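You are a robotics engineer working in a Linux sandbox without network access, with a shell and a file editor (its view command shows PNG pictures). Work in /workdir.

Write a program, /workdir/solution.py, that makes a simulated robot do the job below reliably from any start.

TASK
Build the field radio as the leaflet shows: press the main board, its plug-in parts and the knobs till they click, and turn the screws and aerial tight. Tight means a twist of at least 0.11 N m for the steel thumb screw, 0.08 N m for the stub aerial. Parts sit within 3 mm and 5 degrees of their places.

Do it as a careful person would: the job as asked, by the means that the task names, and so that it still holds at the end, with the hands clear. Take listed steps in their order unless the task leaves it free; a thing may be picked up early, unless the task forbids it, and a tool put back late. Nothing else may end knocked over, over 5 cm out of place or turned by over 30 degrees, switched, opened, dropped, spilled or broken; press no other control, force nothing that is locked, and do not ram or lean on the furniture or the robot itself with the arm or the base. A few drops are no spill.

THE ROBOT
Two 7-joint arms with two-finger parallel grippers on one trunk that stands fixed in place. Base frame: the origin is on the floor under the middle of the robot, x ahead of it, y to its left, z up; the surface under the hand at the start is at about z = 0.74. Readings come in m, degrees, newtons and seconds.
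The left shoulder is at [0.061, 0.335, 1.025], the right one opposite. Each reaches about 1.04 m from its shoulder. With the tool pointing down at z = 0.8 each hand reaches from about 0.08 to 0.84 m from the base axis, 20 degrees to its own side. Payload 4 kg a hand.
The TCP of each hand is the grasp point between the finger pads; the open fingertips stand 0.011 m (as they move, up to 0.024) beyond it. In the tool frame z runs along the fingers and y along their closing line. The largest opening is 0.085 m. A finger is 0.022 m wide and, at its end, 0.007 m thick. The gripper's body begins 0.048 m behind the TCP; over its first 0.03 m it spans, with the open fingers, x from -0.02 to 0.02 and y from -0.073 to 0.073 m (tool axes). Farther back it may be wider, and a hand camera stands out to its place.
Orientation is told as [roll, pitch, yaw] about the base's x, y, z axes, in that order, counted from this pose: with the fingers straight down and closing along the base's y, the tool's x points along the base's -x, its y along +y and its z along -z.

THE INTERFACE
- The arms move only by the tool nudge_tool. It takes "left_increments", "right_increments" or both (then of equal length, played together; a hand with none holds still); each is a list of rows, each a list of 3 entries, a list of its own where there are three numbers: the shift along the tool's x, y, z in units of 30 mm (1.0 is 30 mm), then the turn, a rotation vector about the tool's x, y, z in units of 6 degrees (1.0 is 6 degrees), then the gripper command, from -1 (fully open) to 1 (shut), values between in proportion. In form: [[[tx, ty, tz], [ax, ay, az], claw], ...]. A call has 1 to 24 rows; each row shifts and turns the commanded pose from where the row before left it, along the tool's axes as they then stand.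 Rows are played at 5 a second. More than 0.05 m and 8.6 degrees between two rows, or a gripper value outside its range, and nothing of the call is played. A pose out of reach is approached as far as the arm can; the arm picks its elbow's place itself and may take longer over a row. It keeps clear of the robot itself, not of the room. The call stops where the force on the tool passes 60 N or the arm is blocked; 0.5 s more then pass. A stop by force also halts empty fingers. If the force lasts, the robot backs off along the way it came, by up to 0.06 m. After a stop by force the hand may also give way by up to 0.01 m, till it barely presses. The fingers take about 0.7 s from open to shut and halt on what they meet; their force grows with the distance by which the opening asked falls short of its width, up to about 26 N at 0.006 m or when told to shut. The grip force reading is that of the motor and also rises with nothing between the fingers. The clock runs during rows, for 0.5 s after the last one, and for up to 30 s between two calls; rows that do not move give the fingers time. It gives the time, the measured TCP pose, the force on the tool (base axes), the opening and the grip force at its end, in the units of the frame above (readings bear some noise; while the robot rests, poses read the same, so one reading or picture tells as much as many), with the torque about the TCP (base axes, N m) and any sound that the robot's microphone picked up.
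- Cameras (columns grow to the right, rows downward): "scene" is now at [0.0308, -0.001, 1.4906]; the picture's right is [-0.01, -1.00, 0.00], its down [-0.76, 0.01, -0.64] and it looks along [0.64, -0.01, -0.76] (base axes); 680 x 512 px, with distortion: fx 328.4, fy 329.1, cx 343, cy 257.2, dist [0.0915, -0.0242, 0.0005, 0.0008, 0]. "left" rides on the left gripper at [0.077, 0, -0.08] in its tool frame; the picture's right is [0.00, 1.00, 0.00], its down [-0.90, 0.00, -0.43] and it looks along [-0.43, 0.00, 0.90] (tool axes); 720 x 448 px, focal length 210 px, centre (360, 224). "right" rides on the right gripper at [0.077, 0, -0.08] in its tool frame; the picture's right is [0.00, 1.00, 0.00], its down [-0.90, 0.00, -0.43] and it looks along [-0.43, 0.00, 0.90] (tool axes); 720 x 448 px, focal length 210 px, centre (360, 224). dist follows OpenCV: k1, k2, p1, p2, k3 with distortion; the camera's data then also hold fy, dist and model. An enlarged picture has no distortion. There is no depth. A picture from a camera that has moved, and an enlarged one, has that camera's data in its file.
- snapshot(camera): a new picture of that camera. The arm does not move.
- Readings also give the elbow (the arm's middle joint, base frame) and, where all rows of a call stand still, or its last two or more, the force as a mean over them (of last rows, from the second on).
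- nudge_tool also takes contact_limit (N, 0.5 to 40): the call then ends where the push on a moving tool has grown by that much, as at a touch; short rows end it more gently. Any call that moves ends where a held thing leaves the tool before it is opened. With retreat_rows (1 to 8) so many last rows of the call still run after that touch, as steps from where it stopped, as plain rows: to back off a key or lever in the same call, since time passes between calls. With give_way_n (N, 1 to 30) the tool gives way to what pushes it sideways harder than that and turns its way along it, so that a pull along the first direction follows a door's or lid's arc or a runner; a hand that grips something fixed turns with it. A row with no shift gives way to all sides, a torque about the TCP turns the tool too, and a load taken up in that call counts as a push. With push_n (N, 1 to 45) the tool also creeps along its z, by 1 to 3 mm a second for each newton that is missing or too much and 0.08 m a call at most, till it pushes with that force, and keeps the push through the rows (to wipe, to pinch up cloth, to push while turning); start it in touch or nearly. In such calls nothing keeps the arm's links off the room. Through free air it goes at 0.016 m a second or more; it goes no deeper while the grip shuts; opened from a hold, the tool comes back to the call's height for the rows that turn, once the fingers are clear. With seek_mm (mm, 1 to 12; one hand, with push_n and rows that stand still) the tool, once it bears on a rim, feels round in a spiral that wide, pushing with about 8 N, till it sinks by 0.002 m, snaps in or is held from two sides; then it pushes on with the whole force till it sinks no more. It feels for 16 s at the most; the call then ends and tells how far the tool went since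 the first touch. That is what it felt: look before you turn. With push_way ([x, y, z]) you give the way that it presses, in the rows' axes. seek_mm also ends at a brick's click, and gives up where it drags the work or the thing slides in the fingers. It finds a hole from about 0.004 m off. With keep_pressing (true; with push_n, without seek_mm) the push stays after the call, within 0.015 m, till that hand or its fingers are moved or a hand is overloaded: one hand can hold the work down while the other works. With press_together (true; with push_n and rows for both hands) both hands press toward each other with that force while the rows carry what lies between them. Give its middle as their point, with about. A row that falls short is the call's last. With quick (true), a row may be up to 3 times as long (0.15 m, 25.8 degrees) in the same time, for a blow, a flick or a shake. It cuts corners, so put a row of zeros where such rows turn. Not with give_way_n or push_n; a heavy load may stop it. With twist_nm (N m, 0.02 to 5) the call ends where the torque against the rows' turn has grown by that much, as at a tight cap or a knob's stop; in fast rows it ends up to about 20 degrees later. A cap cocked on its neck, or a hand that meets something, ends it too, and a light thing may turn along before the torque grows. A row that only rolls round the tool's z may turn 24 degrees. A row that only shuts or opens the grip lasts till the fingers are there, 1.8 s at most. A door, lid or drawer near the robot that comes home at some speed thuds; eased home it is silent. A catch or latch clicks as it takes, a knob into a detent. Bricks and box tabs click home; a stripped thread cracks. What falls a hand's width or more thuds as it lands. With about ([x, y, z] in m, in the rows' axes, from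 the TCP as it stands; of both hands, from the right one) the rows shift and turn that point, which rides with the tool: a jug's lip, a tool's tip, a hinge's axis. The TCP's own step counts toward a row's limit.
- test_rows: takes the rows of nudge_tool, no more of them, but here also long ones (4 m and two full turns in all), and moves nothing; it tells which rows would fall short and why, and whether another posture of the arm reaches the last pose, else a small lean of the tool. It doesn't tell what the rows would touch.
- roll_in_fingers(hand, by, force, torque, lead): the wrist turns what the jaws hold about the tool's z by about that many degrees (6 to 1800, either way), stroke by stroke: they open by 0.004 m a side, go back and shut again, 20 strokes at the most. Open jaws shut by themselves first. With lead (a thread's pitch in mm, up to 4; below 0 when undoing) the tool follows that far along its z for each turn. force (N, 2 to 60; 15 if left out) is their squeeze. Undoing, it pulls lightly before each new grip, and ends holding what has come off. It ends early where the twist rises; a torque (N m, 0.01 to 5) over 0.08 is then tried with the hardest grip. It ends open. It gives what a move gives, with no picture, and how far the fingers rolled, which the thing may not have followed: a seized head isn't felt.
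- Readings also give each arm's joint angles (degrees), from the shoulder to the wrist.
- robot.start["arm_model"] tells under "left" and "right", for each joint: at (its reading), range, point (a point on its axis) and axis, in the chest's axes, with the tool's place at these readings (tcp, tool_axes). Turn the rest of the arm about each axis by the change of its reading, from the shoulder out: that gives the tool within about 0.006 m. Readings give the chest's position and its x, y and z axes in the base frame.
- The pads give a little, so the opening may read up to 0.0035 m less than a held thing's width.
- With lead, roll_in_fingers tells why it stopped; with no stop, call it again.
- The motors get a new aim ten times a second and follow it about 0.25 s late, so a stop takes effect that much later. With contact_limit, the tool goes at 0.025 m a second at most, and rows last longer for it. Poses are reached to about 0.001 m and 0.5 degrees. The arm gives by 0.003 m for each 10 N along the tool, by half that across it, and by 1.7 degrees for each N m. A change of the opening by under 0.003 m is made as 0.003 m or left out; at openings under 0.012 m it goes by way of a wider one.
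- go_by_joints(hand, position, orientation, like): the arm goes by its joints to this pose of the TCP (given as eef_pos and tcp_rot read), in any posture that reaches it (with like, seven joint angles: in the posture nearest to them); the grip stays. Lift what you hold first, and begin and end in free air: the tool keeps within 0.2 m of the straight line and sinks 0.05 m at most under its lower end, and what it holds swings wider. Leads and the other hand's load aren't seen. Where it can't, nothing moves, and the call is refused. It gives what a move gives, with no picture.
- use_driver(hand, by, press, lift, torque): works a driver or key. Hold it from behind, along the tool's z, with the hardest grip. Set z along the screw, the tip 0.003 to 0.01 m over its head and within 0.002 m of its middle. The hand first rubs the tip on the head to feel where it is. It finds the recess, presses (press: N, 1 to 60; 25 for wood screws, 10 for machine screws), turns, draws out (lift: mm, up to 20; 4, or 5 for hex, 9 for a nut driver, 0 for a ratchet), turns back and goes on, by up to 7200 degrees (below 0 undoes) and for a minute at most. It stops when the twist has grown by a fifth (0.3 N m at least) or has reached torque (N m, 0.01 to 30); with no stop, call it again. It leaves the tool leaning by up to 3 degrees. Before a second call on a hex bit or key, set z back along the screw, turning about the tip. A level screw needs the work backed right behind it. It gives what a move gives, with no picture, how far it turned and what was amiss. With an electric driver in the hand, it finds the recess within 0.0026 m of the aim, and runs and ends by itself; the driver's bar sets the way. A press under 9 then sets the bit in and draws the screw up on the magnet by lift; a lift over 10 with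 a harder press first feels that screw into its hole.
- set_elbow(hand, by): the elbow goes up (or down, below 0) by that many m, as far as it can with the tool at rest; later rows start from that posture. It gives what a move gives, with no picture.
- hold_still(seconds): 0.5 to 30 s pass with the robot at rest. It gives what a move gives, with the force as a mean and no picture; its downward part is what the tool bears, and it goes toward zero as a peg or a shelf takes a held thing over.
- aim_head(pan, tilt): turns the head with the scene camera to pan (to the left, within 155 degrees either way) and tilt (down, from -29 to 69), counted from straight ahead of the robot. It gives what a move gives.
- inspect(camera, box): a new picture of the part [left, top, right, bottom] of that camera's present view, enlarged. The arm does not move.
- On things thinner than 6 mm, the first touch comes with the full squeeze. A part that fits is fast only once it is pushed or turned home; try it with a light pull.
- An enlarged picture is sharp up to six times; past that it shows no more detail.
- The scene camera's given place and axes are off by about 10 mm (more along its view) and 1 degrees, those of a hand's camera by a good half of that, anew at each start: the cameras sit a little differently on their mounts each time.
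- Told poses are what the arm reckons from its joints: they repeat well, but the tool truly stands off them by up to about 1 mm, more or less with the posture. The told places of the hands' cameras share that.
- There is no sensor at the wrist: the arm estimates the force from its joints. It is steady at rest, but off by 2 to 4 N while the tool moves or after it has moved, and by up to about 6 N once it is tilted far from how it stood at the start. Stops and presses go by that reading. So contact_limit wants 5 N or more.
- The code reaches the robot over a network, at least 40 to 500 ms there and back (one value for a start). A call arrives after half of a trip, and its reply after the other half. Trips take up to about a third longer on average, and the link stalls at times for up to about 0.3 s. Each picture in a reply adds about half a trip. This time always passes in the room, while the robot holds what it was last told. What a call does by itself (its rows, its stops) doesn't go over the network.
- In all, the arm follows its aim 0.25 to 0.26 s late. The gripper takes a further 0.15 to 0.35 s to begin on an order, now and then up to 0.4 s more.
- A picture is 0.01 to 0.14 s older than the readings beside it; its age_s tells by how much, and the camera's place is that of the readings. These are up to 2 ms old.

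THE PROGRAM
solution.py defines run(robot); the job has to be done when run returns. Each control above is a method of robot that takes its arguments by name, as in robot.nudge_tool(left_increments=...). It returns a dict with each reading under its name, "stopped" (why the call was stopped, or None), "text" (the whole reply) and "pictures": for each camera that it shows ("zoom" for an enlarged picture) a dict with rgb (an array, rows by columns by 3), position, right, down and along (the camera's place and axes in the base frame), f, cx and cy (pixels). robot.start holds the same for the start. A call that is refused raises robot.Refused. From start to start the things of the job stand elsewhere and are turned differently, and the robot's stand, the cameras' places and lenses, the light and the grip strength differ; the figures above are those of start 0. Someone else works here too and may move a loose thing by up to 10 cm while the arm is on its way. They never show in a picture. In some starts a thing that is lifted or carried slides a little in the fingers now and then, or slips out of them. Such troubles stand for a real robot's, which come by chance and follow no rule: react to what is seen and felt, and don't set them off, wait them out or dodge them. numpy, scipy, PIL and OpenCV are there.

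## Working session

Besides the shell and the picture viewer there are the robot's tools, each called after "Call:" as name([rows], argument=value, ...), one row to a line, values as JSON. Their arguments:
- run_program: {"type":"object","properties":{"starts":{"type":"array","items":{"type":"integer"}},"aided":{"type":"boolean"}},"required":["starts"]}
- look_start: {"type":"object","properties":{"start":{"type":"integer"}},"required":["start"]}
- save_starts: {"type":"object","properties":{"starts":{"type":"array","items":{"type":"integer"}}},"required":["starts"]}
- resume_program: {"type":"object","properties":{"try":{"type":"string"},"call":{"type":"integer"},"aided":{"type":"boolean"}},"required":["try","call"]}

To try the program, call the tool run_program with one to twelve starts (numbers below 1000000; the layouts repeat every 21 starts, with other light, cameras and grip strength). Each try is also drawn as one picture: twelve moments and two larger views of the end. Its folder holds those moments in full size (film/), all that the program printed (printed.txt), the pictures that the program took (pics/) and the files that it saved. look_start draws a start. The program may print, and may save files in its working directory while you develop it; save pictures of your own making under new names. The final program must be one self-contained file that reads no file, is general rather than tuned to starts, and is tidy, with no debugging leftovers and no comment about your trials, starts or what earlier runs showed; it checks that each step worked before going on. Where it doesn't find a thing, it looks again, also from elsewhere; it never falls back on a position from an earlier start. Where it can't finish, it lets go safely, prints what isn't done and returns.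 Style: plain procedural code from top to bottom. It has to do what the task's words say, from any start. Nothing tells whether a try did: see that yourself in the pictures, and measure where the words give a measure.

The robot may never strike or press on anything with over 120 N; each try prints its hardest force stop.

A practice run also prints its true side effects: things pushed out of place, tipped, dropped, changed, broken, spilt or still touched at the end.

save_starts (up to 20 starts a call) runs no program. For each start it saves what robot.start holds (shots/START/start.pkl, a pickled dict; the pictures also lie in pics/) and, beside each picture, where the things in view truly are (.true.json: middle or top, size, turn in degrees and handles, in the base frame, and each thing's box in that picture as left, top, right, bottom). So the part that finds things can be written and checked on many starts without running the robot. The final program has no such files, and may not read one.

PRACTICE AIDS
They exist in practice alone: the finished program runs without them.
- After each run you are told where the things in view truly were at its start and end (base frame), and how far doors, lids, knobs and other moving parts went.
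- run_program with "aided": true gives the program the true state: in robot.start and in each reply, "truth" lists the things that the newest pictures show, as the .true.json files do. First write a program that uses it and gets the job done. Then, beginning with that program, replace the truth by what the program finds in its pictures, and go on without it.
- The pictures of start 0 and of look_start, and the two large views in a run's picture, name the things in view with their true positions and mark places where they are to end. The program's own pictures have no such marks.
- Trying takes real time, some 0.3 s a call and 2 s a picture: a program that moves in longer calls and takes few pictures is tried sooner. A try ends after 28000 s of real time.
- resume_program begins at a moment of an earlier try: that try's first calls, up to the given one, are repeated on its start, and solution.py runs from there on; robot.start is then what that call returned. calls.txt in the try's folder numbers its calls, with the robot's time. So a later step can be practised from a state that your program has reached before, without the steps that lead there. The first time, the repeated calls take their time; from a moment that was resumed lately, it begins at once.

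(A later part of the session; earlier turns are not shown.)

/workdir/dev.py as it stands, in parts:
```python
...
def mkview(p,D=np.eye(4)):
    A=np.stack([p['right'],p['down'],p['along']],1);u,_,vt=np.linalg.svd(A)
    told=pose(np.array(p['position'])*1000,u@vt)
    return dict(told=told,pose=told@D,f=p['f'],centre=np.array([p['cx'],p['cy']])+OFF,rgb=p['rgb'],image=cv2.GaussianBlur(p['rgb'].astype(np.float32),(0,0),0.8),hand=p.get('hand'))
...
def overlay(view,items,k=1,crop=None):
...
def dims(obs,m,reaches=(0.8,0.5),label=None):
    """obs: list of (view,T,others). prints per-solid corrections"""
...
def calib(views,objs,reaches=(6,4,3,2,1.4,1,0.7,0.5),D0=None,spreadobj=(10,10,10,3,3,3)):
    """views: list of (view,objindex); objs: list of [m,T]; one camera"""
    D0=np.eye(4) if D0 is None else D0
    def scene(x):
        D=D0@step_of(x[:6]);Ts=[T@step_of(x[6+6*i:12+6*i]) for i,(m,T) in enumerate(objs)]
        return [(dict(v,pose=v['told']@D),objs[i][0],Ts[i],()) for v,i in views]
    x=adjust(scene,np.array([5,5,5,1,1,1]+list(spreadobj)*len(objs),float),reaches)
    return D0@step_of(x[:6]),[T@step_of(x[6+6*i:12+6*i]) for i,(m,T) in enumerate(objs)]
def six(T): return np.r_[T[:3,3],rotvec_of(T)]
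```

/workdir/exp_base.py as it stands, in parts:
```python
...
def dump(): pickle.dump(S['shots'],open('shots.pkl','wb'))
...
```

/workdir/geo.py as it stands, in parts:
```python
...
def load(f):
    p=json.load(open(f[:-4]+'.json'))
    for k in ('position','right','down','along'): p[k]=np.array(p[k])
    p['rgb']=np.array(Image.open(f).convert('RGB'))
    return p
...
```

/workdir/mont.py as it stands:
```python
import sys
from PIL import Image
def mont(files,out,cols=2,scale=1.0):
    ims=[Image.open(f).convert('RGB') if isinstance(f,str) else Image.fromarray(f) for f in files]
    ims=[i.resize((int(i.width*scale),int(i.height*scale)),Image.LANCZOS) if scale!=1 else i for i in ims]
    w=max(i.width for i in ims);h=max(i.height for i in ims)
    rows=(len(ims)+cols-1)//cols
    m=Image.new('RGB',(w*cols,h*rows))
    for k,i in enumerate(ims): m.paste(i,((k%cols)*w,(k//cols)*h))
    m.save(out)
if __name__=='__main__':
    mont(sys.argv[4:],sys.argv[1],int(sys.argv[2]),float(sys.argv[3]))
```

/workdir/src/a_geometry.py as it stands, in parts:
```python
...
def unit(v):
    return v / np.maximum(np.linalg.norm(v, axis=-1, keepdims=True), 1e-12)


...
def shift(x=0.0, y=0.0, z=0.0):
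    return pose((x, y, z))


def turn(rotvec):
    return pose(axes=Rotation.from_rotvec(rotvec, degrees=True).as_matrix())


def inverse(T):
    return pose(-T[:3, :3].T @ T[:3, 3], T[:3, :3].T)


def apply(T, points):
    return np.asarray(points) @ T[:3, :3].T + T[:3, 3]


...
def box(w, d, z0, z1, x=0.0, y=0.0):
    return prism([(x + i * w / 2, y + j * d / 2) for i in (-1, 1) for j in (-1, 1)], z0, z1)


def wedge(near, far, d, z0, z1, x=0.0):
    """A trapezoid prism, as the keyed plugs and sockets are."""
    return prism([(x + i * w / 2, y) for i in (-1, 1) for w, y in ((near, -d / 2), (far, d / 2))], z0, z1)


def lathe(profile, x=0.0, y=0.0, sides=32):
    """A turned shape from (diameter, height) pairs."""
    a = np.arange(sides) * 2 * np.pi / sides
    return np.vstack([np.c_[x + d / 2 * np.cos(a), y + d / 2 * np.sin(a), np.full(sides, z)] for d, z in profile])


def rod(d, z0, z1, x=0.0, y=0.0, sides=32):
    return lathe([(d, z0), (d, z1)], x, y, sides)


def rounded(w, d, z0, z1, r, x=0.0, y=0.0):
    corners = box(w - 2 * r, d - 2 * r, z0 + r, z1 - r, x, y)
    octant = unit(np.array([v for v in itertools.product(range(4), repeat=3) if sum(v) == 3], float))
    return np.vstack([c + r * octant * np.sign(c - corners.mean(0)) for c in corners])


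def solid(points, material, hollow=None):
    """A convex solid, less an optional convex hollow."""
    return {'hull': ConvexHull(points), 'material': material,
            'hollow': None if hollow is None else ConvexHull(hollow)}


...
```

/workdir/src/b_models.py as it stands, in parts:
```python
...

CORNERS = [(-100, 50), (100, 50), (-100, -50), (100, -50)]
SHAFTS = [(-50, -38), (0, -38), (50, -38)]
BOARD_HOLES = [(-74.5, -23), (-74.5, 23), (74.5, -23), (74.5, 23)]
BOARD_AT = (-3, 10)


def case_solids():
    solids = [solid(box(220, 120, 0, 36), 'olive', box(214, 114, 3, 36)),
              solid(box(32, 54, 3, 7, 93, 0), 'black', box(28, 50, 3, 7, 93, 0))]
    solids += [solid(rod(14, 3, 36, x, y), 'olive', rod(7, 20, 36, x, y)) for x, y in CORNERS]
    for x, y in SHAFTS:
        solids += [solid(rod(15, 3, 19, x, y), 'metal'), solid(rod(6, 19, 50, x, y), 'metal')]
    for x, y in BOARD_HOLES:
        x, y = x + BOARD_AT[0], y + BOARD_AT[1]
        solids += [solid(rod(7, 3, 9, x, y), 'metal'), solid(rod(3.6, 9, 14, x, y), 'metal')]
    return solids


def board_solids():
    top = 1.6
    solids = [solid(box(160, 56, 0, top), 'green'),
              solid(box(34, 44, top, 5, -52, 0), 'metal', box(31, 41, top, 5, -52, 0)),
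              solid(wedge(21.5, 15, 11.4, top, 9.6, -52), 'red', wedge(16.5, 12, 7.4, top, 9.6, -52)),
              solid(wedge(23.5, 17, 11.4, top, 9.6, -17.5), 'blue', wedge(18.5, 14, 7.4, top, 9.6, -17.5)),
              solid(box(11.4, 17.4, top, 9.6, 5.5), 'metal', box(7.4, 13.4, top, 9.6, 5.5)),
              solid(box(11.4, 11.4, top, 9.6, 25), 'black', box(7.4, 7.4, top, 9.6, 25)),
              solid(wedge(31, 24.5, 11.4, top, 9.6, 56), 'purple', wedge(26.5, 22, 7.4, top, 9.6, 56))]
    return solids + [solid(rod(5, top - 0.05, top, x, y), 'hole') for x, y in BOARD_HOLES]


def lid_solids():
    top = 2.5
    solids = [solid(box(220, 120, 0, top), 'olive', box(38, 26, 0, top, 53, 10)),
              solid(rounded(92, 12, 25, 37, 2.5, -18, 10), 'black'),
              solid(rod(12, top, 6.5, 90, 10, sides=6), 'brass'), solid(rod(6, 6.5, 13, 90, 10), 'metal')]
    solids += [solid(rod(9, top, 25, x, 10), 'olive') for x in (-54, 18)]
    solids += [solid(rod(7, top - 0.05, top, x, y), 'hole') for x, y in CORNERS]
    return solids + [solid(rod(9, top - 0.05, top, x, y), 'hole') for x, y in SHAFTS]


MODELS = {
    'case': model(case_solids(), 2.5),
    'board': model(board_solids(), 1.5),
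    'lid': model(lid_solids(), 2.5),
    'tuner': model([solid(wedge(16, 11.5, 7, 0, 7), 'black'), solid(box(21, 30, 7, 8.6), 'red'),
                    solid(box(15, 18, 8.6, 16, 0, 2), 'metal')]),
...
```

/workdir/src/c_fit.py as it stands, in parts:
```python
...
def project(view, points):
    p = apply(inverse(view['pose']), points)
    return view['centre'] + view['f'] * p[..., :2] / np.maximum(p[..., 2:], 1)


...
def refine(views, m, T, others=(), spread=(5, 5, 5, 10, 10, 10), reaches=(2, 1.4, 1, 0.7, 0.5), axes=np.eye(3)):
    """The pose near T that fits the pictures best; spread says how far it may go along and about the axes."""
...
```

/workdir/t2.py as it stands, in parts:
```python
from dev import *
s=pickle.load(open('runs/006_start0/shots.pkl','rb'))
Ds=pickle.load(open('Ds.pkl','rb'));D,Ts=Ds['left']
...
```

View /workdir/v/a.png

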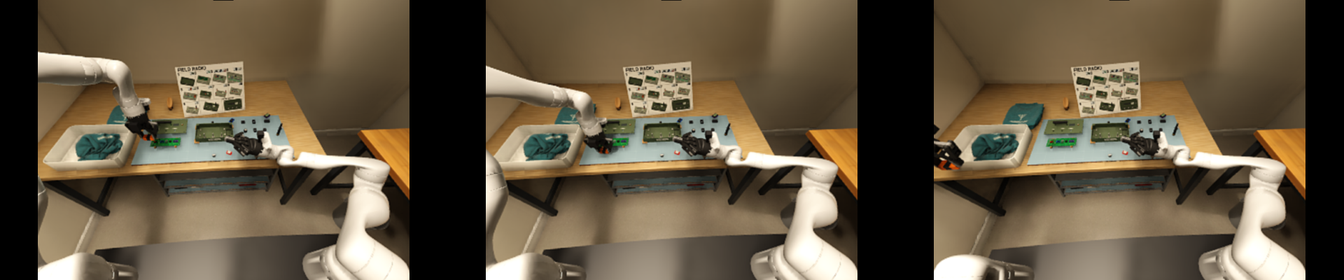

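```bash
cd /workdir; python3 - <<'E'
import re
s=open('src/b_models.py').read()
a=s.index('CORNERS =');b=s.index('MODELS = {')
s=s[:a]+'''CORNERS = [(-100, 50), (100, 50), (-100, -50), (100, -50)]
SHAFTS = [(-58, -38), (-8, -38), (42, -38)]
BOARD_HOLES = [(-74, -23), (-74, 23), (74, -23), (74, 23)]
BOARD_AT = (-10, 8)
BAY_AT = (88, 0)
STUD_AT = (83, 10)


def case_solids():
    solids = [solid(box(220, 120, 0, 36), 'olive', box(214, 114, 3, 36)),
              solid(box(31, 53, 3, 8, *BAY_AT), 'black', box(27, 49, 3, 8, *BAY_AT))]
    solids += [solid(rod(14, 3, 36, x, y), 'olive', rod(6.4, 20, 36, x, y)) for x, y in CORNERS]
    for x, y in SHAFTS:
        solids += [solid(rod(16, 3, 17, x, y), 'metal'), solid(lathe([(6, 17), (6, 49), (4.4, 50)], x, y), 'metal')]
    for x, y in BOARD_HOLES:
        x, y = x + BOARD_AT[0], y + BOARD_AT[1]
        solids += [solid(rod(8, 3, 9, x, y), 'metal'), solid(rod(3.6, 9, 14, x, y), 'metal')]
    return solids


def board_solids():
    top = 1.6
    solids = [solid(box(160, 56, 0, top), 'green'),
              solid(box(34.4, 44.4, top, 5.5, -52, 0), 'metal', box(30.6, 40.6, top, 5.5, -52, 0)),
              solid(wedge(21.5, 15, 11.4, top, 9.6, -52), 'red', wedge(16.5, 12, 7.4, top, 9.6, -52)),
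              solid(wedge(23.5, 17, 12.4, top, 9.6, -18), 'blue', wedge(18.5, 14, 8.4, top, 9.6, -18)),
              solid(box(11.4, 17.4, top, 9.6, 5), 'grey', box(7.4, 13.4, top, 9.6, 5)),
              solid(box(11.4, 11.4, top, 9.6, 25), 'black', box(7.4, 7.4, top, 9.6, 25)),
              solid(wedge(31, 24.5, 11.4, top, 9.6, 56), 'purple', wedge(26.5, 22, 7.4, top, 9.6, 56))]
    return solids + [solid(rod(4.5, top - 0.05, top, x, y), 'hole') for x, y in BOARD_HOLES]


def lid_solids():
    top = 7
    solids = [solid(box(220, 120, 4, top), 'olive', box(36, 24, 4, top, 46, 8)),
              solid(rounded(84, 12, 27, 37, 2.5, -21, 10), 'black'),
              solid(rod(13, top, 10, *STUD_AT), 'brass'), solid(rod(6, 10, 17, *STUD_AT), 'metal')]
    solids += [solid(rod(10, top, 27, x, 10), 'olive') for x in (-56, 13)]
    solids += [solid(rod(7, top - 0.05, top, x, y), 'hole') for x, y in CORNERS]
    return solids + [solid(rod(9, top - 0.05, top, x, y), 'hole') for x, y in SHAFTS]


'''+s[b:]
open('src/b_models.py','w').write(s)
E
cat > t1.py <<'E'
from dev import *
import sys
s=pickle.load(open('runs/006_start0/shots.pkl','rb'))+pickle.load(open('runs/008_start0/shots.pkl','rb'))
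Y90=turn([0,0,-90])
Ds=pickle.load(open('Ds.pkl','rb'))
for h in ('right','left'):
    objs=[[MODELS['case'],shift(705,20,752)@Y90]]
    if h=='left': objs+=[[MODELS['board'],shift(645,295,766)@Y90],[MODELS['lid'],shift(770,300,762)@Y90]]
    N=['case','board','lid']
    vs=[(mkview(x),N.index(x['tag'].split()[0])) for x in s if x['hand']==h and x['tag'].split()[0] in N]
    D,Ts=calib([v for v in vs if v[0]['f']<800],objs,(2,1.4,1,0.7,0.5),Ds[h][0],(3,3,3,1,1,1))
    print(h,six(D));Ds[h]=(D,Ts)
    for T in Ts: print(six(T))
    for i,(m,_) in enumerate(objs):
        if h=='left' and i==0: continue
        obs=[]
        for v,j in vs:
            if j==i:
                v['pose']=v['told']@D
                T=refine([v],m,Ts[i],reaches=(1,0.7,0.5),spread=(.1,.1,.1,.03,.03,.03) if v['f']>800 else (1,1,1,.3,.3,.3)); obs.append((v,T,()))
        dims(obs,m,(float(sys.argv[1]),))
        mont([overlay(v,[(m,T)],1) for v,T,_ in obs if v['f']>800][:6],f'v/{h}{i}.png',2)
pickle.dump(Ds,open('Ds.pkl','wb'))
E
python3 t1.py 1.0
```

```text
right [ 2.19 -1.43 -3.32 -0.26 -0.44 -0.61]
[704.12  19.44 752.45   0.46  -0.29 -89.9 ]
 0 olive  hull    n= 1179 x=   0.05 (+0.05) y=   0.04 (+0.04) w= 220.24 (+0.24) d= 120.03 (+0.03) z0=   0.51 (+0.51) z1=  35.90 (-0.10) tap=  -0.94 (-0.94)
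 0 olive  hollow  n= 1186 x=  -0.00 (-0.00) y=  -0.09 (-0.09) w= 214.36 (+0.36) d= 114.08 (+0.08) z0=   3.44 (+0.44) z1=  35.50 (-0.50) tap=  -0.74 (-0.74)
 1 black  hull    n=  214 x=  87.86 (-0.14) y=   0.26 (+0.26) w=  31.30 (+0.30) d=  53.21 (+0.21) z0=   2.23 (-0.77) z1=   7.57 (-0.43) tap=  -0.11 (-0.11)
 1 black  hollow  n=  253 x=  87.72 (-0.28) y=   0.19 (+0.19) w=  27.32 (+0.32) d=  49.41 (+0.41) z0=   3.37 (+0.37) z1=   6.50 (-1.50) tap=  -0.20 (-0.20)
 2 olive  hull    n=   77 x=-100.13 (-0.13) y=  49.95 (-0.05) w=  14.96 (+0.96) d=  14.59 (+0.59) z0=   3.78 (+0.78) z1=  35.33 (-0.67) tap=   0.41?(+0.41)
 2 olive  hollow  n=    5 x= -99.99?(+0.01) y=  49.49?(-0.51) w=   6.58?(+0.18) d=   6.35?(-0.05) z0=  20.00?(-0.00) z1=  35.13?(-0.87) tap=  -0.03?(-0.03)
 3 olive  hull    n=   70 x= 100.08 (+0.08) y=  49.92 (-0.08) w=  14.23 (+0.23) d=  14.29 (+0.29) z0=   3.39 (+0.39) z1=  35.79 (-0.21) tap=   0.86?(+0.86)
 3 olive  hollow  n=    6 x=  99.96 (-0.04) y=  50.14?(+0.14) w=   6.43?(+0.03) d=   6.53?(+0.13) z0=  20.00?(-0.00) z1=  34.60?(-1.40) tap=   0.01?(+0.01)
 4 olive  hull    n=   52 x=-100.20 (-0.20) y= -49.76 (+0.24) w=  14.29 (+0.29) d=  14.54 (+0.54) z0=   4.04 (+1.04) z1=  35.82 (-0.18) tap=  -0.64?(-0.64)
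 4 olive  hollow  n=   12 x=-100.02 (-0.02) y= -50.13 (-0.13) w=   5.64?(-0.76) d=   6.38?(-0.02) z0=  19.67?(-0.33) z1=  35.27?(-0.73) tap=  -0.12?(-0.12)
 5 olive  hull    n=   79 x= 100.13 (+0.13) y= -49.89 (+0.11) w=  14.41 (+0.41) d=  14.33 (+0.33) z0=   3.97?(+0.97) z1=  35.87 (-0.13) tap=  -0.72?(-0.72)
 5 olive  hollow  n=   36 x= 100.19 (+0.19) y= -49.98 (+0.02) w=   6.26 (-0.14) d=   6.42 (+0.02) z0=  20.01?(+0.01) z1=  35.14 (-0.86) tap=  -0.05?(-0.05)
 6 metal  hull    n=   23 x= -58.14 (-0.14) y= -38.11 (-0.11) w=  15.85?(-0.15) d=  16.16 (+0.16) z0=   3.97?(+0.97) z1=  17.01?(+0.01) tap=   0.08?(+0.08)
 7 metal  hull    n=   49 x= -58.17 (-0.17) y= -37.94 (+0.06) w=   5.96 (-0.04) d=   5.96 (-0.04) z0=  16.81?(-0.19) z1=  50.46 (+0.46) tap=   0.17?(+0.17)
 8 metal  hull    n=   34 x=  -8.04 (-0.04) y= -37.95 (+0.05) w=  15.40 (-0.60) d=  15.79 (-0.21) z0=   3.32?(+0.32) z1=  17.86?(+0.86) tap=   0.17?(+0.17)
 9 metal  hull    n=   56 x=  -8.05 (-0.05) y= -37.87 (+0.13) w=   6.04 (+0.04) d=   5.76 (-0.24) z0=  16.52?(-0.48) z1=  50.49 (+0.49) tap=  -0.94?(-0.94)
10 metal  hull    n=   60 x=  41.99 (-0.01) y= -38.06 (-0.06) w=  15.55 (-0.45) d=  15.65 (-0.35) z0=   2.85?(-0.15) z1=  20.05 (+3.05) tap=   0.51?(+0.51)
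11 metal  hull    n=   78 x=  42.04 (+0.04) y= -37.84 (+0.16) w=   5.92 (-0.08) d=   5.79 (-0.21) z0=  16.91?(-0.09) z1=  50.72 (+0.72) tap=  -1.42?(-1.42)
12 metal  hull    n=    3 x= -84.43?(-0.43) y= -14.91?(+0.09) w=   7.95?(-0.05) d=   7.55?(-0.45) z0=   3.06?(+0.06) z1=   8.30?(-0.70) tap=  -0.11?(-0.11)
13 metal  hull    n=   10 x= -84.19?(-0.19) y= -14.96 (+0.04) w=   4.53?(+0.93) d=   3.51?(-0.09) z0=  10.29?(+1.29) z1=  13.64?(-0.36) tap=  -0.09?(-0.09)
14 metal  hull    n=    3 x= -83.75?(+0.25) y=  30.98?(-0.02) w=   7.98?(-0.02) d=   7.42?(-0.58) z0=   3.05?(+0.05) z1=   8.93?(-0.07) tap=  -0.10?(-0.10)
15 metal  hull    n=    5 x= -84.25?(-0.25) y=  31.30?(+0.30) w=   3.65?(+0.05) d=   3.83?(+0.23) z0=  10.07?(+1.07) z1=  13.78?(-0.22) tap=   0.09?(+0.09)
16 metal  hull    n=   13 x=  63.78 (-0.22) y= -14.92 (+0.08) w=   7.99?(-0.01) d=   7.70?(-0.30) z0=   2.37?(-0.63) z1=   9.42?(+0.42) tap=   0.01?(+0.01)
17 metal  hull    n=   17 x=  63.69 (-0.31) y= -14.70 (+0.30) w=   4.39?(+0.79) d=   3.58?(-0.02) z0=   9.82?(+0.82) z1=  13.80?(-0.20) tap=  -0.34?(-0.34)
18 metal  hull    n=    7 x=  63.95 (-0.05) y=  30.96 (-0.04) w=   8.34?(+0.34) d=   7.85?(-0.15) z0=   3.23?(+0.23) z1=   8.63?(-0.37) tap=   0.00?(+0.00)
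19 metal  hull    n=   10 x=  63.82?(-0.18) y=  31.32 (+0.32) w=   3.77?(+0.17) d=   4.52?(+0.92) z0=  10.47?(+1.47) z1=  13.34?(-0.66) tap=   0.15?(+0.15)
left [-3.7  -4.8   0.19 -0.03  0.14 -0.35]
[705.55  21.23 752.04   0.17   0.11 -90.19]
[645.12 295.81 766.53   0.02   0.29 -90.2 ]
[770.18 300.99 761.92   0.03   0.23 -90.23]
 0 green  hull    n= 1390 x=   0.06 (+0.06) y=   0.01 (+0.01) w= 159.91 (-0.09) d=  55.97 (-0.03) z0=  -0.05 (-0.05) z1=   1.57 (-0.03) tap=   0.16 (+0.16)
 1 metal  hull    n=  691 x= -52.01 (-0.01) y=   0.03 (+0.03) w=  34.47 (+0.07) d=  44.47 (+0.07) z0=   2.15 (+0.55) z1=   5.61 (+0.11) tap=  -0.00 (-0.00)
 1 metal  hollow  n=  294 x= -52.07 (-0.07) y=  -0.01 (-0.01) w=  30.64 (+0.04) d=  40.76 (+0.16) z0=   1.86 (+0.26) z1=   4.71 (-0.79) tap=  -0.04 (-0.04)
 2 red    hull    n=  257 x= -52.06 (-0.06) y=   0.00 (+0.00) w=  20.29 (-1.21) d=  12.02 (+0.62) z0=   2.39 (+0.79) z1=   9.73 (+0.13) tap=  -0.86 (-0.86)
 2 red    hollow  n=   87 x= -51.43 (+0.57) y=  -0.02 (-0.02) w=  16.13?(-0.37) d=   7.13 (-0.27) z0=   2.30 (+0.70) z1=   8.90 (-0.70) tap=  -0.07?(-0.07)
 3 blue   hull    n=  242 x= -18.05 (-0.05) y=   0.03 (+0.03) w=  23.36 (-0.14) d=  12.88 (+0.48) z0=   2.22 (+0.62) z1=   9.76 (+0.16) tap=  -0.07 (-0.07)
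 3 blue   hollow  n=  126 x= -17.81 (+0.19) y=   0.02 (+0.02) w=  18.19 (-0.31) d=   8.56 (+0.16) z0=   2.06 (+0.46) z1=   8.65 (-0.95) tap=   0.09?(+0.09)
 4 grey   hull    n=  285 x=   4.93 (-0.07) y=   0.04 (+0.04) w=  11.94 (+0.54) d=  17.93 (+0.53) z0=   2.09 (+0.49) z1=   9.79 (+0.19) tap=   0.08 (+0.08)
 4 grey   hollow  n=  210 x=   4.95 (-0.05) y=   0.08 (+0.08) w=   7.53 (+0.13) d=  13.51 (+0.11) z0=   1.97 (+0.37) z1=   8.58 (-1.02) tap=   0.11 (+0.11)
 5 black  hull    n=  207 x=  24.90 (-0.10) y=   0.07 (+0.07) w=  11.64 (+0.24) d=  11.64 (+0.24) z0=   1.96 (+0.36) z1=   9.60 (+0.00) tap=   0.04 (+0.04)
 5 black  hollow  n=   69 x=  24.94 (-0.06) y=   0.04 (+0.04) w=   7.56 (+0.16) d=   7.59 (+0.19) z0=   2.01 (+0.41) z1=   8.71 (-0.89) tap=   0.06?(+0.06)
 6 purple hull    n=  305 x=  55.96 (-0.04) y=   0.06 (+0.06) w=  29.96 (-1.04) d=  11.85 (+0.45) z0=   2.19 (+0.59) z1=   9.75 (+0.15) tap=  -1.82 (-1.82)
 6 purple hollow  n=  122 x=  56.03 (+0.03) y=  -0.00 (-0.00) w=  27.32 (+0.82) d=   7.55 (+0.15) z0=   2.19 (+0.59) z1=   8.73 (-0.87) tap=  -0.68?(-0.68)
 7 hole   hull    n=   49 x= -74.01 (-0.01) y= -22.96 (+0.04) w=   4.50 (+0.00) d=   4.44 (-0.06) z0=   1.56 (+0.01) z1=   1.60 (-0.00) tap=   0.07?(+0.07)
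 8 hole   hull    n=   42 x= -74.04 (-0.04) y=  23.02 (+0.02) w=   4.71 (+0.21) d=   4.68 (+0.18) z0=   1.68 (+0.13) z1=   1.58 (-0.02) tap=   0.01?(+0.01)
 9 hole   hull    n=   51 x=  74.07 (+0.07) y= -22.94 (+0.06) w=   4.55 (+0.05) d=   4.45 (-0.05) z0=   1.59 (+0.04) z1=   1.61 (+0.01) tap=  -0.01?(-0.01)
10 hole   hull    n=   61 x=  74.11 (+0.11) y=  23.13 (+0.13) w=   4.68 (+0.18) d=   4.60 (+0.10) z0=   1.55 (+0.00) z1=   1.63 (+0.03) tap=  -0.20?(-0.20)
 0 olive  hull    n= 1044 x=   0.00 (+0.00) y=  -0.00 (-0.00) w= 220.01 (+0.01) d= 120.01 (+0.01) z0=   4.22 (+0.22) z1=   6.98 (-0.02) tap=   0.10 (+0.10)
 0 olive  hollow  n=   20 x=  45.44 (-0.56) y=   8.59?(+0.59) w=  36.12?(+0.12) d=  24.29?(+0.29) z0=   4.34 (+0.34) z1=   6.45?(-0.55) tap=   0.11?(+0.11)
 1 black  hull    n=  261 x= -20.98 (+0.02) y=   9.84 (-0.16) w=  85.22 (+1.22) d=  12.61 (+0.61) z0=  25.84 (-1.16) z1=  37.10 (+0.10) tap=   0.25?(+0.25)
 2 brass  hull    n=   22 x=  82.88 (-0.12) y=   9.82?(-0.18) w=  12.50?(-0.50) d=  13.31?(+0.31) z0=   6.68 (-0.32) z1=   9.62 (-0.38) tap=   0.10?(+0.10)
 3 metal  hull    n=    4 x=  83.17 (+0.17) y=  10.03?(+0.03) w=   6.16?(+0.16) d=   5.94?(-0.06) z0=   9.79?(-0.21) z1=  17.00?(+0.00) tap=  -0.01?(-0.01)
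 4 olive  hull    n=   21 x= -56.02 (-0.02) y=  10.19?(+0.19) w=   9.08 (-0.92) d=   9.42?(-0.58) z0=   7.28 (+0.28) z1=  25.52 (-1.48) tap=  -0.04?(-0.04)
 5 olive  hull    n=   19 x=  13.86 (+0.86) y=   9.91 (-0.09) w=   9.27?(-0.73) d=   9.43?(-0.57) z0=   7.37 (+0.37) z1=  25.83?(-1.17) tap=   0.21?(+0.21)
 6 hole   hull    n=   20 x=-100.08 (-0.08) y=  49.97 (-0.03) w=   7.12?(+0.12) d=   7.10?(+0.10) z0=   7.13?(+0.18) z1=   7.06 (+0.06) tap=   0.02?(+0.02)
 7 hole   hull    n=   25 x= 100.11 (+0.11) y=  49.99 (-0.01) w=   7.02 (+0.02) d=   6.96?(-0.04) z0=   7.05?(+0.10) z1=   7.08 (+0.08) tap=   0.16?(+0.16)
 8 hole   hull    n=   22 x=-100.08 (-0.08) y= -50.06 (-0.06) w=   6.86 (-0.14) d=   6.95 (-0.05) z0=   6.95?(-0.00) z1=   6.95 (-0.05) tap=  -0.01?(-0.01)
 9 hole   hull    n=   44 x= 100.00 (+0.00) y= -50.22 (-0.22) w=   6.84 (-0.16) d=   6.78 (-0.22) z0=   7.25 (+0.30) z1=   7.20 (+0.20) tap=  -0.20?(-0.20)
10 hole   hull    n=   59 x= -57.87 (+0.13) y= -38.17 (-0.17) w=   8.71 (-0.29) d=   8.75 (-0.25) z0=   7.37 (+0.42) z1=   7.30 (+0.30) tap=   0.01?(+0.01)
11 hole   hull    n=   50 x=  -7.99 (+0.01) y= -38.13 (-0.13) w=   8.97 (-0.03) d=   8.71 (-0.29) z0=   7.21 (+0.26) z1=   7.16 (+0.16) tap=  -0.01?(-0.01)
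12 hole   hull    n=   45 x=  42.05 (+0.05) y= -38.05 (-0.05) w=   8.81 (-0.19) d=   8.86 (-0.14) z0=   7.13 (+0.18) z1=   7.06 (+0.06) tap=  -0.22?(-0.22)
```

```bash
cd /workdir; python3 mont.py v/a.png 2 0.62 v/right0.png v/left1.png v/left2.png
```

```text
(no output)
```

View /workdir/v/right0.png

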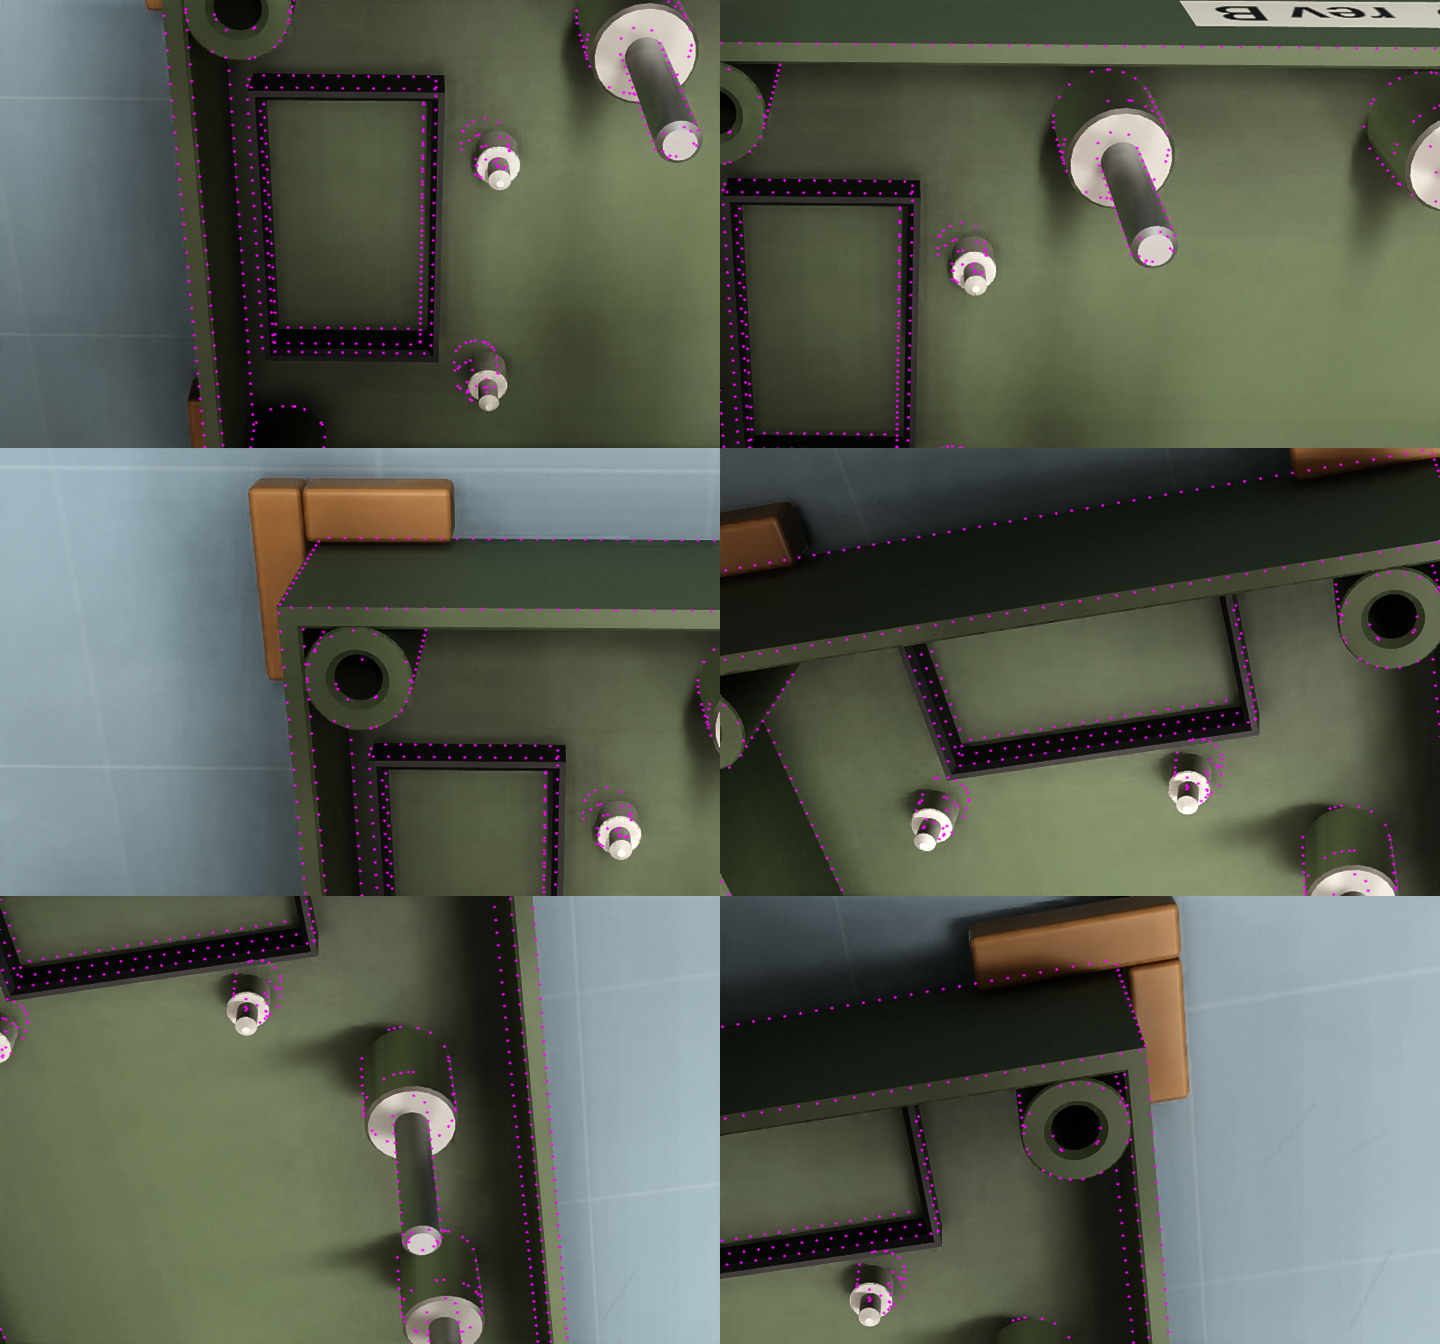

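```bash
cd /workdir; cat >> dev.py <<'E'
def tri(obs,T=np.eye(4)):
    A=np.zeros((3,3));b=np.zeros(3)
    for v,uv in obs:
        d=unit(v['pose'][:3,:3]@np.r_[(np.array(uv)-v['centre'])/v['f'],1]);P=np.eye(3)-np.outer(d,d);A+=P;b+=P@v['pose'][:3,3]
    p=np.linalg.solve(A,b);return apply(inverse(T),p),np.array([np.linalg.norm(project(v,p)-uv) for v,uv in obs]).max()
def onplane(v,uv,z,T=np.eye(4)):
    C=inverse(T)@v['pose'];d=C[:3,:3]@np.r_[(np.array(uv)-v['centre'])/v['f'],1];return C[:3,3]+d*(z-C[2,3])/d[2]
E
python3 - <<'E'
from dev import *
s=pickle.load(open('runs/008_start0/shots.pkl','rb'));Ds=pickle.load(open('Ds.pkl','rb'));D,(T,)=Ds['right']
V=[mkview(s[i],D) for i in (1,2,3,5,6,7)]
for n,o in dict(ringA={0:(498,165),1:(254,271),2:(619,387),3:(469,341),4:(248,115),5:(152,405)},tipA={0:(500,182),1:(256,288),2:(621,404),3:(467,359),4:(246,132),5:(149,423)},ringB={0:(487,384),3:(212,377)},tipB={0:(489,405),3:(204,397)},pot={1:(402,160),4:(412,226)},shaft={1:(435,249),4:(422,348)},bay1={0:(444,93),1:(200,197),2:(566,314),3:(539,287),4:(318,59)},bay2={0:(438,362),3:(231,331)}).items(): print(n,tri([(V[k],uv) for k,uv in o.items()],T))
# holders, bar
V={i:mkview(s[i],D) for i in range(12,42)}
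mont([s[i]['rgb'] for i in (21,25,29,33,36,39)],'v/a.png',2)
E
```

```text
ringA (array([ 61.9 , -13.18,   9.3 ]), np.float64(0.6504785892694331))
tipA (array([ 61.87, -12.96,  14.81]), np.float64(0.591188545508817))
ringB (array([61.82, 33.12,  8.47]), np.float64(0.2813234696812776))
tipB (array([61.73, 33.3 , 14.46]), np.float64(0.1402063091105271))
pot (array([ 41.59, -38.07,  20.53]), np.float64(1.6397393015367747))
shaft (array([ 41.77, -37.91,  50.7 ]), np.float64(0.727362935203916))
bay1 (array([ 71.19, -26.92,  10.44]), np.float64(0.6711482417944099))
bay2 (array([71.25, 26.44, 10.36]), np.float64(1.733359406837146))
```

View /workdir/v/a.png

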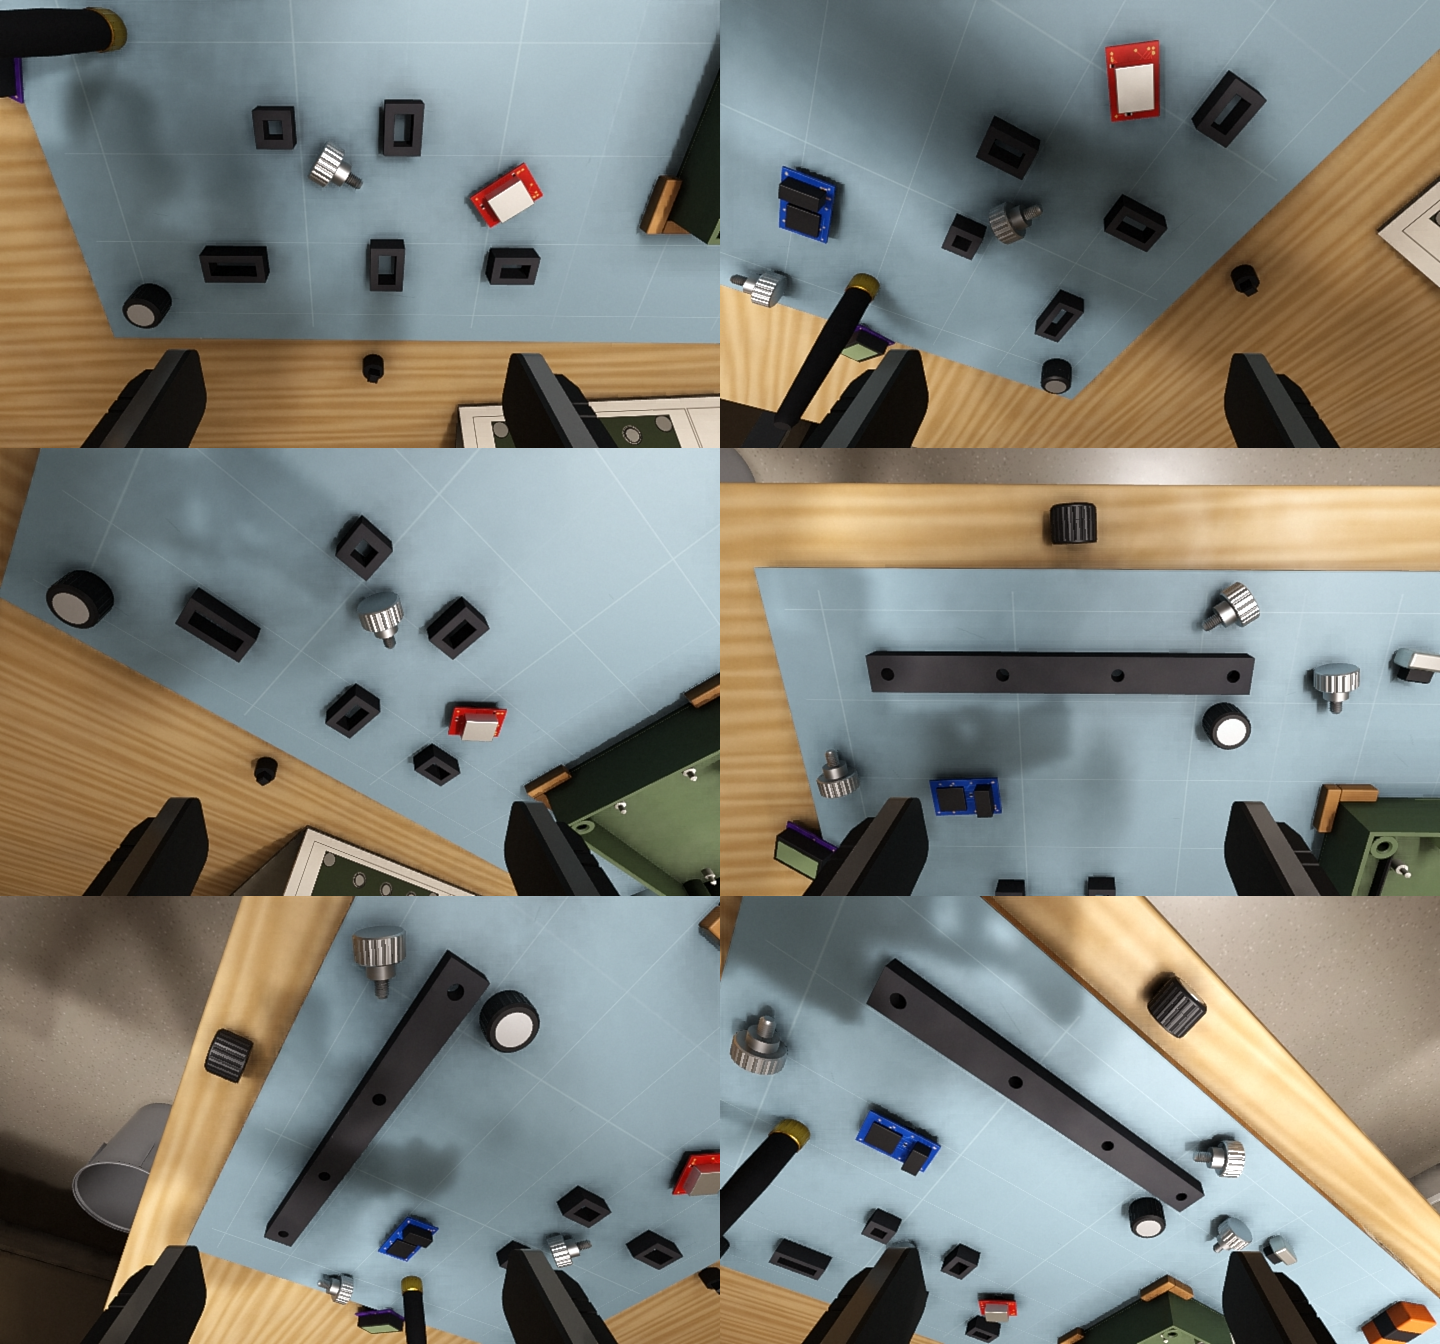

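```bash
cd /workdir; python3 - <<'E'
s=open('src/b_models.py').read()
s=s.replace("BOARD_AT = (-10, 8)","BOARD_AT = (-12, 10)").replace("BAY_AT = (88, 0)","BAY_AT = (87, 0)")
s=s.replace("solid(box(31, 53, 3, 8, *BAY_AT), 'black', box(27, 49, 3, 8, *BAY_AT))","solid(box(31.4, 53.4, 3, 11, *BAY_AT), 'black', box(27, 49, 3, 11, *BAY_AT))")
s=s.replace("rod(16, 3, 17, x, y), 'metal'), solid(lathe([(6, 17), (6, 49), (4.4, 50)], x, y)","rod(16, 3, 21, x, y), 'metal'), solid(lathe([(6, 21), (6, 50), (4.4, 51)], x, y)")
s=s.replace("solid(rod(8, 3, 9, x, y), 'metal'), solid(rod(3.6, 9, 14, x, y), 'metal')","solid(rod(8, 3, 9, x, y), 'metal'), solid(lathe([(4, 9), (4, 14), (2, 15)], x, y), 'metal')")
s=s.replace("box(36, 24, 4, top, 46, 8)","box(32, 22, 4, top, 44, 10)").replace("rounded(84, 12, 27, 37, 2.5, -21, 10)","rounded(86, 13, 25, 37, 2.5, -21, 10)").replace("rod(10, top, 27, x, 10), 'olive') for x in (-56, 13)","rod(9, top, 25, x, 10), 'olive') for x in (-56, 14)")
open('src/b_models.py','w').write(s)
E
python3 t1.py 1.0 | cut -c1-150 | sed -n '1,2p;5,6p;15,31p;47,53p'
python3 - <<'E'
from dev import *
s=pickle.load(open('runs/008_start0/shots.pkl','rb'));Ds=pickle.load(open('Ds.pkl','rb'));D,(T,)=Ds['right']
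T=shift(*T[:2,3],752)@turn([0,0,-90])
V=[mkview(s[i],D) for i in (21,25,29,33,36,39)]
for n,o in dict(h1={0:(275,128),1:(241,242),2:(364,104)},h2={0:(403,131),1:(288,152),2:(459,182)},h3={0:(234,269),1:(338,317),2:(216,180)},h4={0:(386,270),1:(416,226),2:(352,265)},h5={0:(514,271),1:(510,114),2:(437,322)},
 b1={3:(168,227),4:(283,338),5:(178,105)},b2={3:(283,227),4:(324,280),5:(295,186)},b3={3:(398,228),4:(379,203),5:(388,250)},b4={3:(513,229),4:(455,96),5:(463,300)},
 bc1={3:(147,208),5:(172,67)},bc2={3:(152,245),5:(147,105)},bc3={3:(533,210),4:(447,56)},matfr={3:(36,120),4:(188,353)},matbr={0:(113,336),1:(351,399),2:(0,154)}).items(): print(n,tri([(V[k],uv) for k,uv in o.items()],T))
print(onplane(V[3],(300,36),-12,T))
E
```

```text
right [ 2.31 -1.33 -3.27 -0.22 -0.47 -0.62]
[704.14  19.42 752.47   0.51  -0.24 -89.9 ]
 1 black  hull    n=  291 x=  87.09 (+0.09) y=  -0.14 (-0.14) w=  31.49 (+0.09) d=  53.59 (+0.19) z0=   3.82 (+0.82) z1=  10.57 (-0.43) tap=  -0.38 (-
 1 black  hollow  n=  253 x=  87.10 (+0.10) y=   0.13 (+0.13) w=  27.51 (+0.51) d=  49.43?(+0.43) z0=   3.64 (+0.64) z1=   9.63 (-1.37) tap=   0.15 (+
 6 metal  hull    n=   55 x= -58.25 (-0.25) y= -37.97 (+0.03) w=  15.16 (-0.84) d=  15.34 (-0.66) z0=   2.84 (-0.16) z1=  21.21 (+0.21) tap=   0.25?(+
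 7 metal  hull    n=   72 x= -58.21 (-0.21) y= -37.87 (+0.13) w=   5.88 (-0.12) d=   5.95 (-0.05) z0=  21.78 (+0.78) z1=  51.03 (+0.03) tap=  -0.05?(-
 8 metal  hull    n=   77 x=  -8.03 (-0.03) y= -38.00 (+0.00) w=  15.20 (-0.80) d=  15.23 (-0.77) z0=   2.46 (-0.54) z1=  21.28 (+0.28) tap=  -0.01?(-
 9 metal  hull    n=   62 x=  -8.05 (-0.05) y= -37.90 (+0.10) w=   6.01 (+0.01) d=   5.82 (-0.18) z0=  21.72 (+0.72) z1=  51.00 (+0.00) tap=  -1.06?(-
10 metal  hull    n=   88 x=  42.03 (+0.03) y= -38.00 (-0.00) w=  15.59 (-0.41) d=  15.27 (-0.73) z0=   3.14?(+0.14) z1=  21.29 (+0.29) tap=   0.15?(+
11 metal  hull    n=  102 x=  41.89 (-0.11) y= -37.85 (+0.15) w=   5.88 (-0.12) d=   5.84 (-0.16) z0=  21.57 (+0.57) z1=  51.08 (+0.08) tap=  -2.27?(-
12 metal  hull    n=   34 x= -86.19 (-0.19) y= -13.15 (-0.15) w=   7.30 (-0.70) d=   7.21 (-0.79) z0=   3.66 (+0.66) z1=   9.26 (+0.26) tap=   0.01?(+
13 metal  hull    n=   34 x= -86.31 (-0.31) y= -12.98 (+0.02) w=   3.56 (-0.44) d=   3.39 (-0.61) z0=   9.58?(+0.58) z1=  15.20 (+0.20) tap=   0.07?(+
14 metal  hull    n=   39 x= -86.27 (-0.27) y=  33.07 (+0.07) w=   7.49?(-0.51) d=   7.09 (-0.91) z0=   3.18 (+0.18) z1=   8.84 (-0.16) tap=   0.03?(+
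15 metal  hull    n=   28 x= -86.37 (-0.37) y=  33.09 (+0.09) w=   3.77?(-0.23) d=   3.26 (-0.74) z0=   9.40?(+0.40) z1=  14.78?(-0.22) tap=   0.01?(+
16 metal  hull    n=   64 x=  61.99 (-0.01) y= -13.02 (-0.02) w=   7.29 (-0.71) d=   7.20 (-0.80) z0=   2.56?(-0.44) z1=   9.30 (+0.30) tap=   0.37?(+
17 metal  hull    n=   40 x=  62.02 (+0.02) y= -13.02 (-0.02) w=   3.87 (-0.13) d=   3.54 (-0.46) z0=   9.71?(+0.71) z1=  15.45 (+0.45) tap=  -0.20?(-
18 metal  hull    n=   57 x=  61.94 (-0.06) y=  33.14 (+0.14) w=   7.29 (-0.71) d=   7.23 (-0.77) z0=   3.08?(+0.08) z1=   9.14 (+0.14) tap=  -0.01?(-
19 metal  hull    n=   29 x=  62.05 (+0.05) y=  33.16 (+0.16) w=   3.78 (-0.22) d=   3.52?(-0.48) z0=   9.60?(+0.60) z1=  15.28 (+0.28) tap=  -0.09?(-
left [-3.53 -4.8   0.19 -0.02  0.11 -0.37]
[705.54  21.22 752.03   0.16   0.1  -90.19]
[645.07 295.82 766.53   0.02   0.35 -90.16]
 8 hole   hull    n=   41 x= -74.04 (-0.04) y=  23.12 (+0.12) w=   4.71 (+0.21) d=   4.60 (+0.10) z0=   1.55 (+0.00) z1=   1.51 (-0.09) tap=  -0.14?(-
 9 hole   hull    n=   51 x=  74.05 (+0.05) y= -22.95 (+0.05) w=   4.53 (+0.03) d=   4.46 (-0.04) z0=   1.61 (+0.06) z1=   1.61 (+0.01) tap=   0.02?(+
10 hole   hull    n=   62 x=  74.10 (+0.10) y=  23.13 (+0.13) w=   4.69 (+0.19) d=   4.61 (+0.11) z0=   1.57 (+0.02) z1=   1.65 (+0.05) tap=  -0.22?(-
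 0 olive  hull    n= 1028 x=   0.00 (+0.00) y=   0.01 (+0.01) w= 220.02 (+0.02) d= 120.01 (+0.01) z0=   4.17 (+0.17) z1=   7.00 (-0.00) tap=   0.07 (+
 0 olive  hollow  n=   94 x=  44.37 (+0.37) y=   9.94?(-0.06) w=  33.19 (+1.19) d=  21.97?(-0.03) z0=   4.11 (+0.11) z1=   7.26 (+0.26) tap=  -0.03?(-
 1 black  hull    n=  319 x= -20.95 (+0.05) y=  10.03 (+0.03) w=  85.26 (-0.74) d=  12.27 (-0.73) z0=  25.55 (+0.55) z1=  37.07 (+0.07) tap=  -0.05 (-
 2 brass  hull    n=   22 x=  82.86 (-0.14) y=   9.83?(-0.17) w=  12.45?(-0.55) d=  13.36?(+0.36) z0=   6.68 (-0.32) z1=   9.66 (-0.34) tap=   0.08?(+
h1 (array([310.04,  14.14,  11.13]), np.float64(1.845009811590303))
h2 (array([250.32,  14.62,   9.31]), np.float64(2.0920001421644066))
h3 (array([340.83,  90.82,   7.4 ]), np.float64(2.5845774100479773))
h4 (array([255.24,  90.63,   8.06]), np.float64(1.8105262664678394))
h5 (array([185.05,  89.67,  10.96]), np.float64(0.5385233770284974))
b1 (array([ 365.35, -137.91,   11.76]), np.float64(0.6464864894770456))
b2 (array([ 305.26, -138.11,   11.58]), np.float64(0.4518646891056134))
b3 (array([ 244.8 , -138.36,   12.04]), np.float64(0.5589859333856388))
b4 (array([ 184.82, -138.84,   12.21]), np.float64(1.5136019425677238))
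bc1 (array([ 374.86, -148.19,    9.17]), np.float64(3.509733655867714))
bc2 (array([ 376.23, -127.29,    9.19]), np.float64(1.4711625386087472))
bc3 (array([ 174.82, -148.63,    8.08]), np.float64(3.1371231643477646))
matfr (array([ 426.33, -188.63,    3.77]), np.float64(2.732320131379542))
matbr (array([427.71, 147.86,   2.6 ]), np.float64(3.66398510570442))
[ 295.43 -229.91  -12.  ]
```

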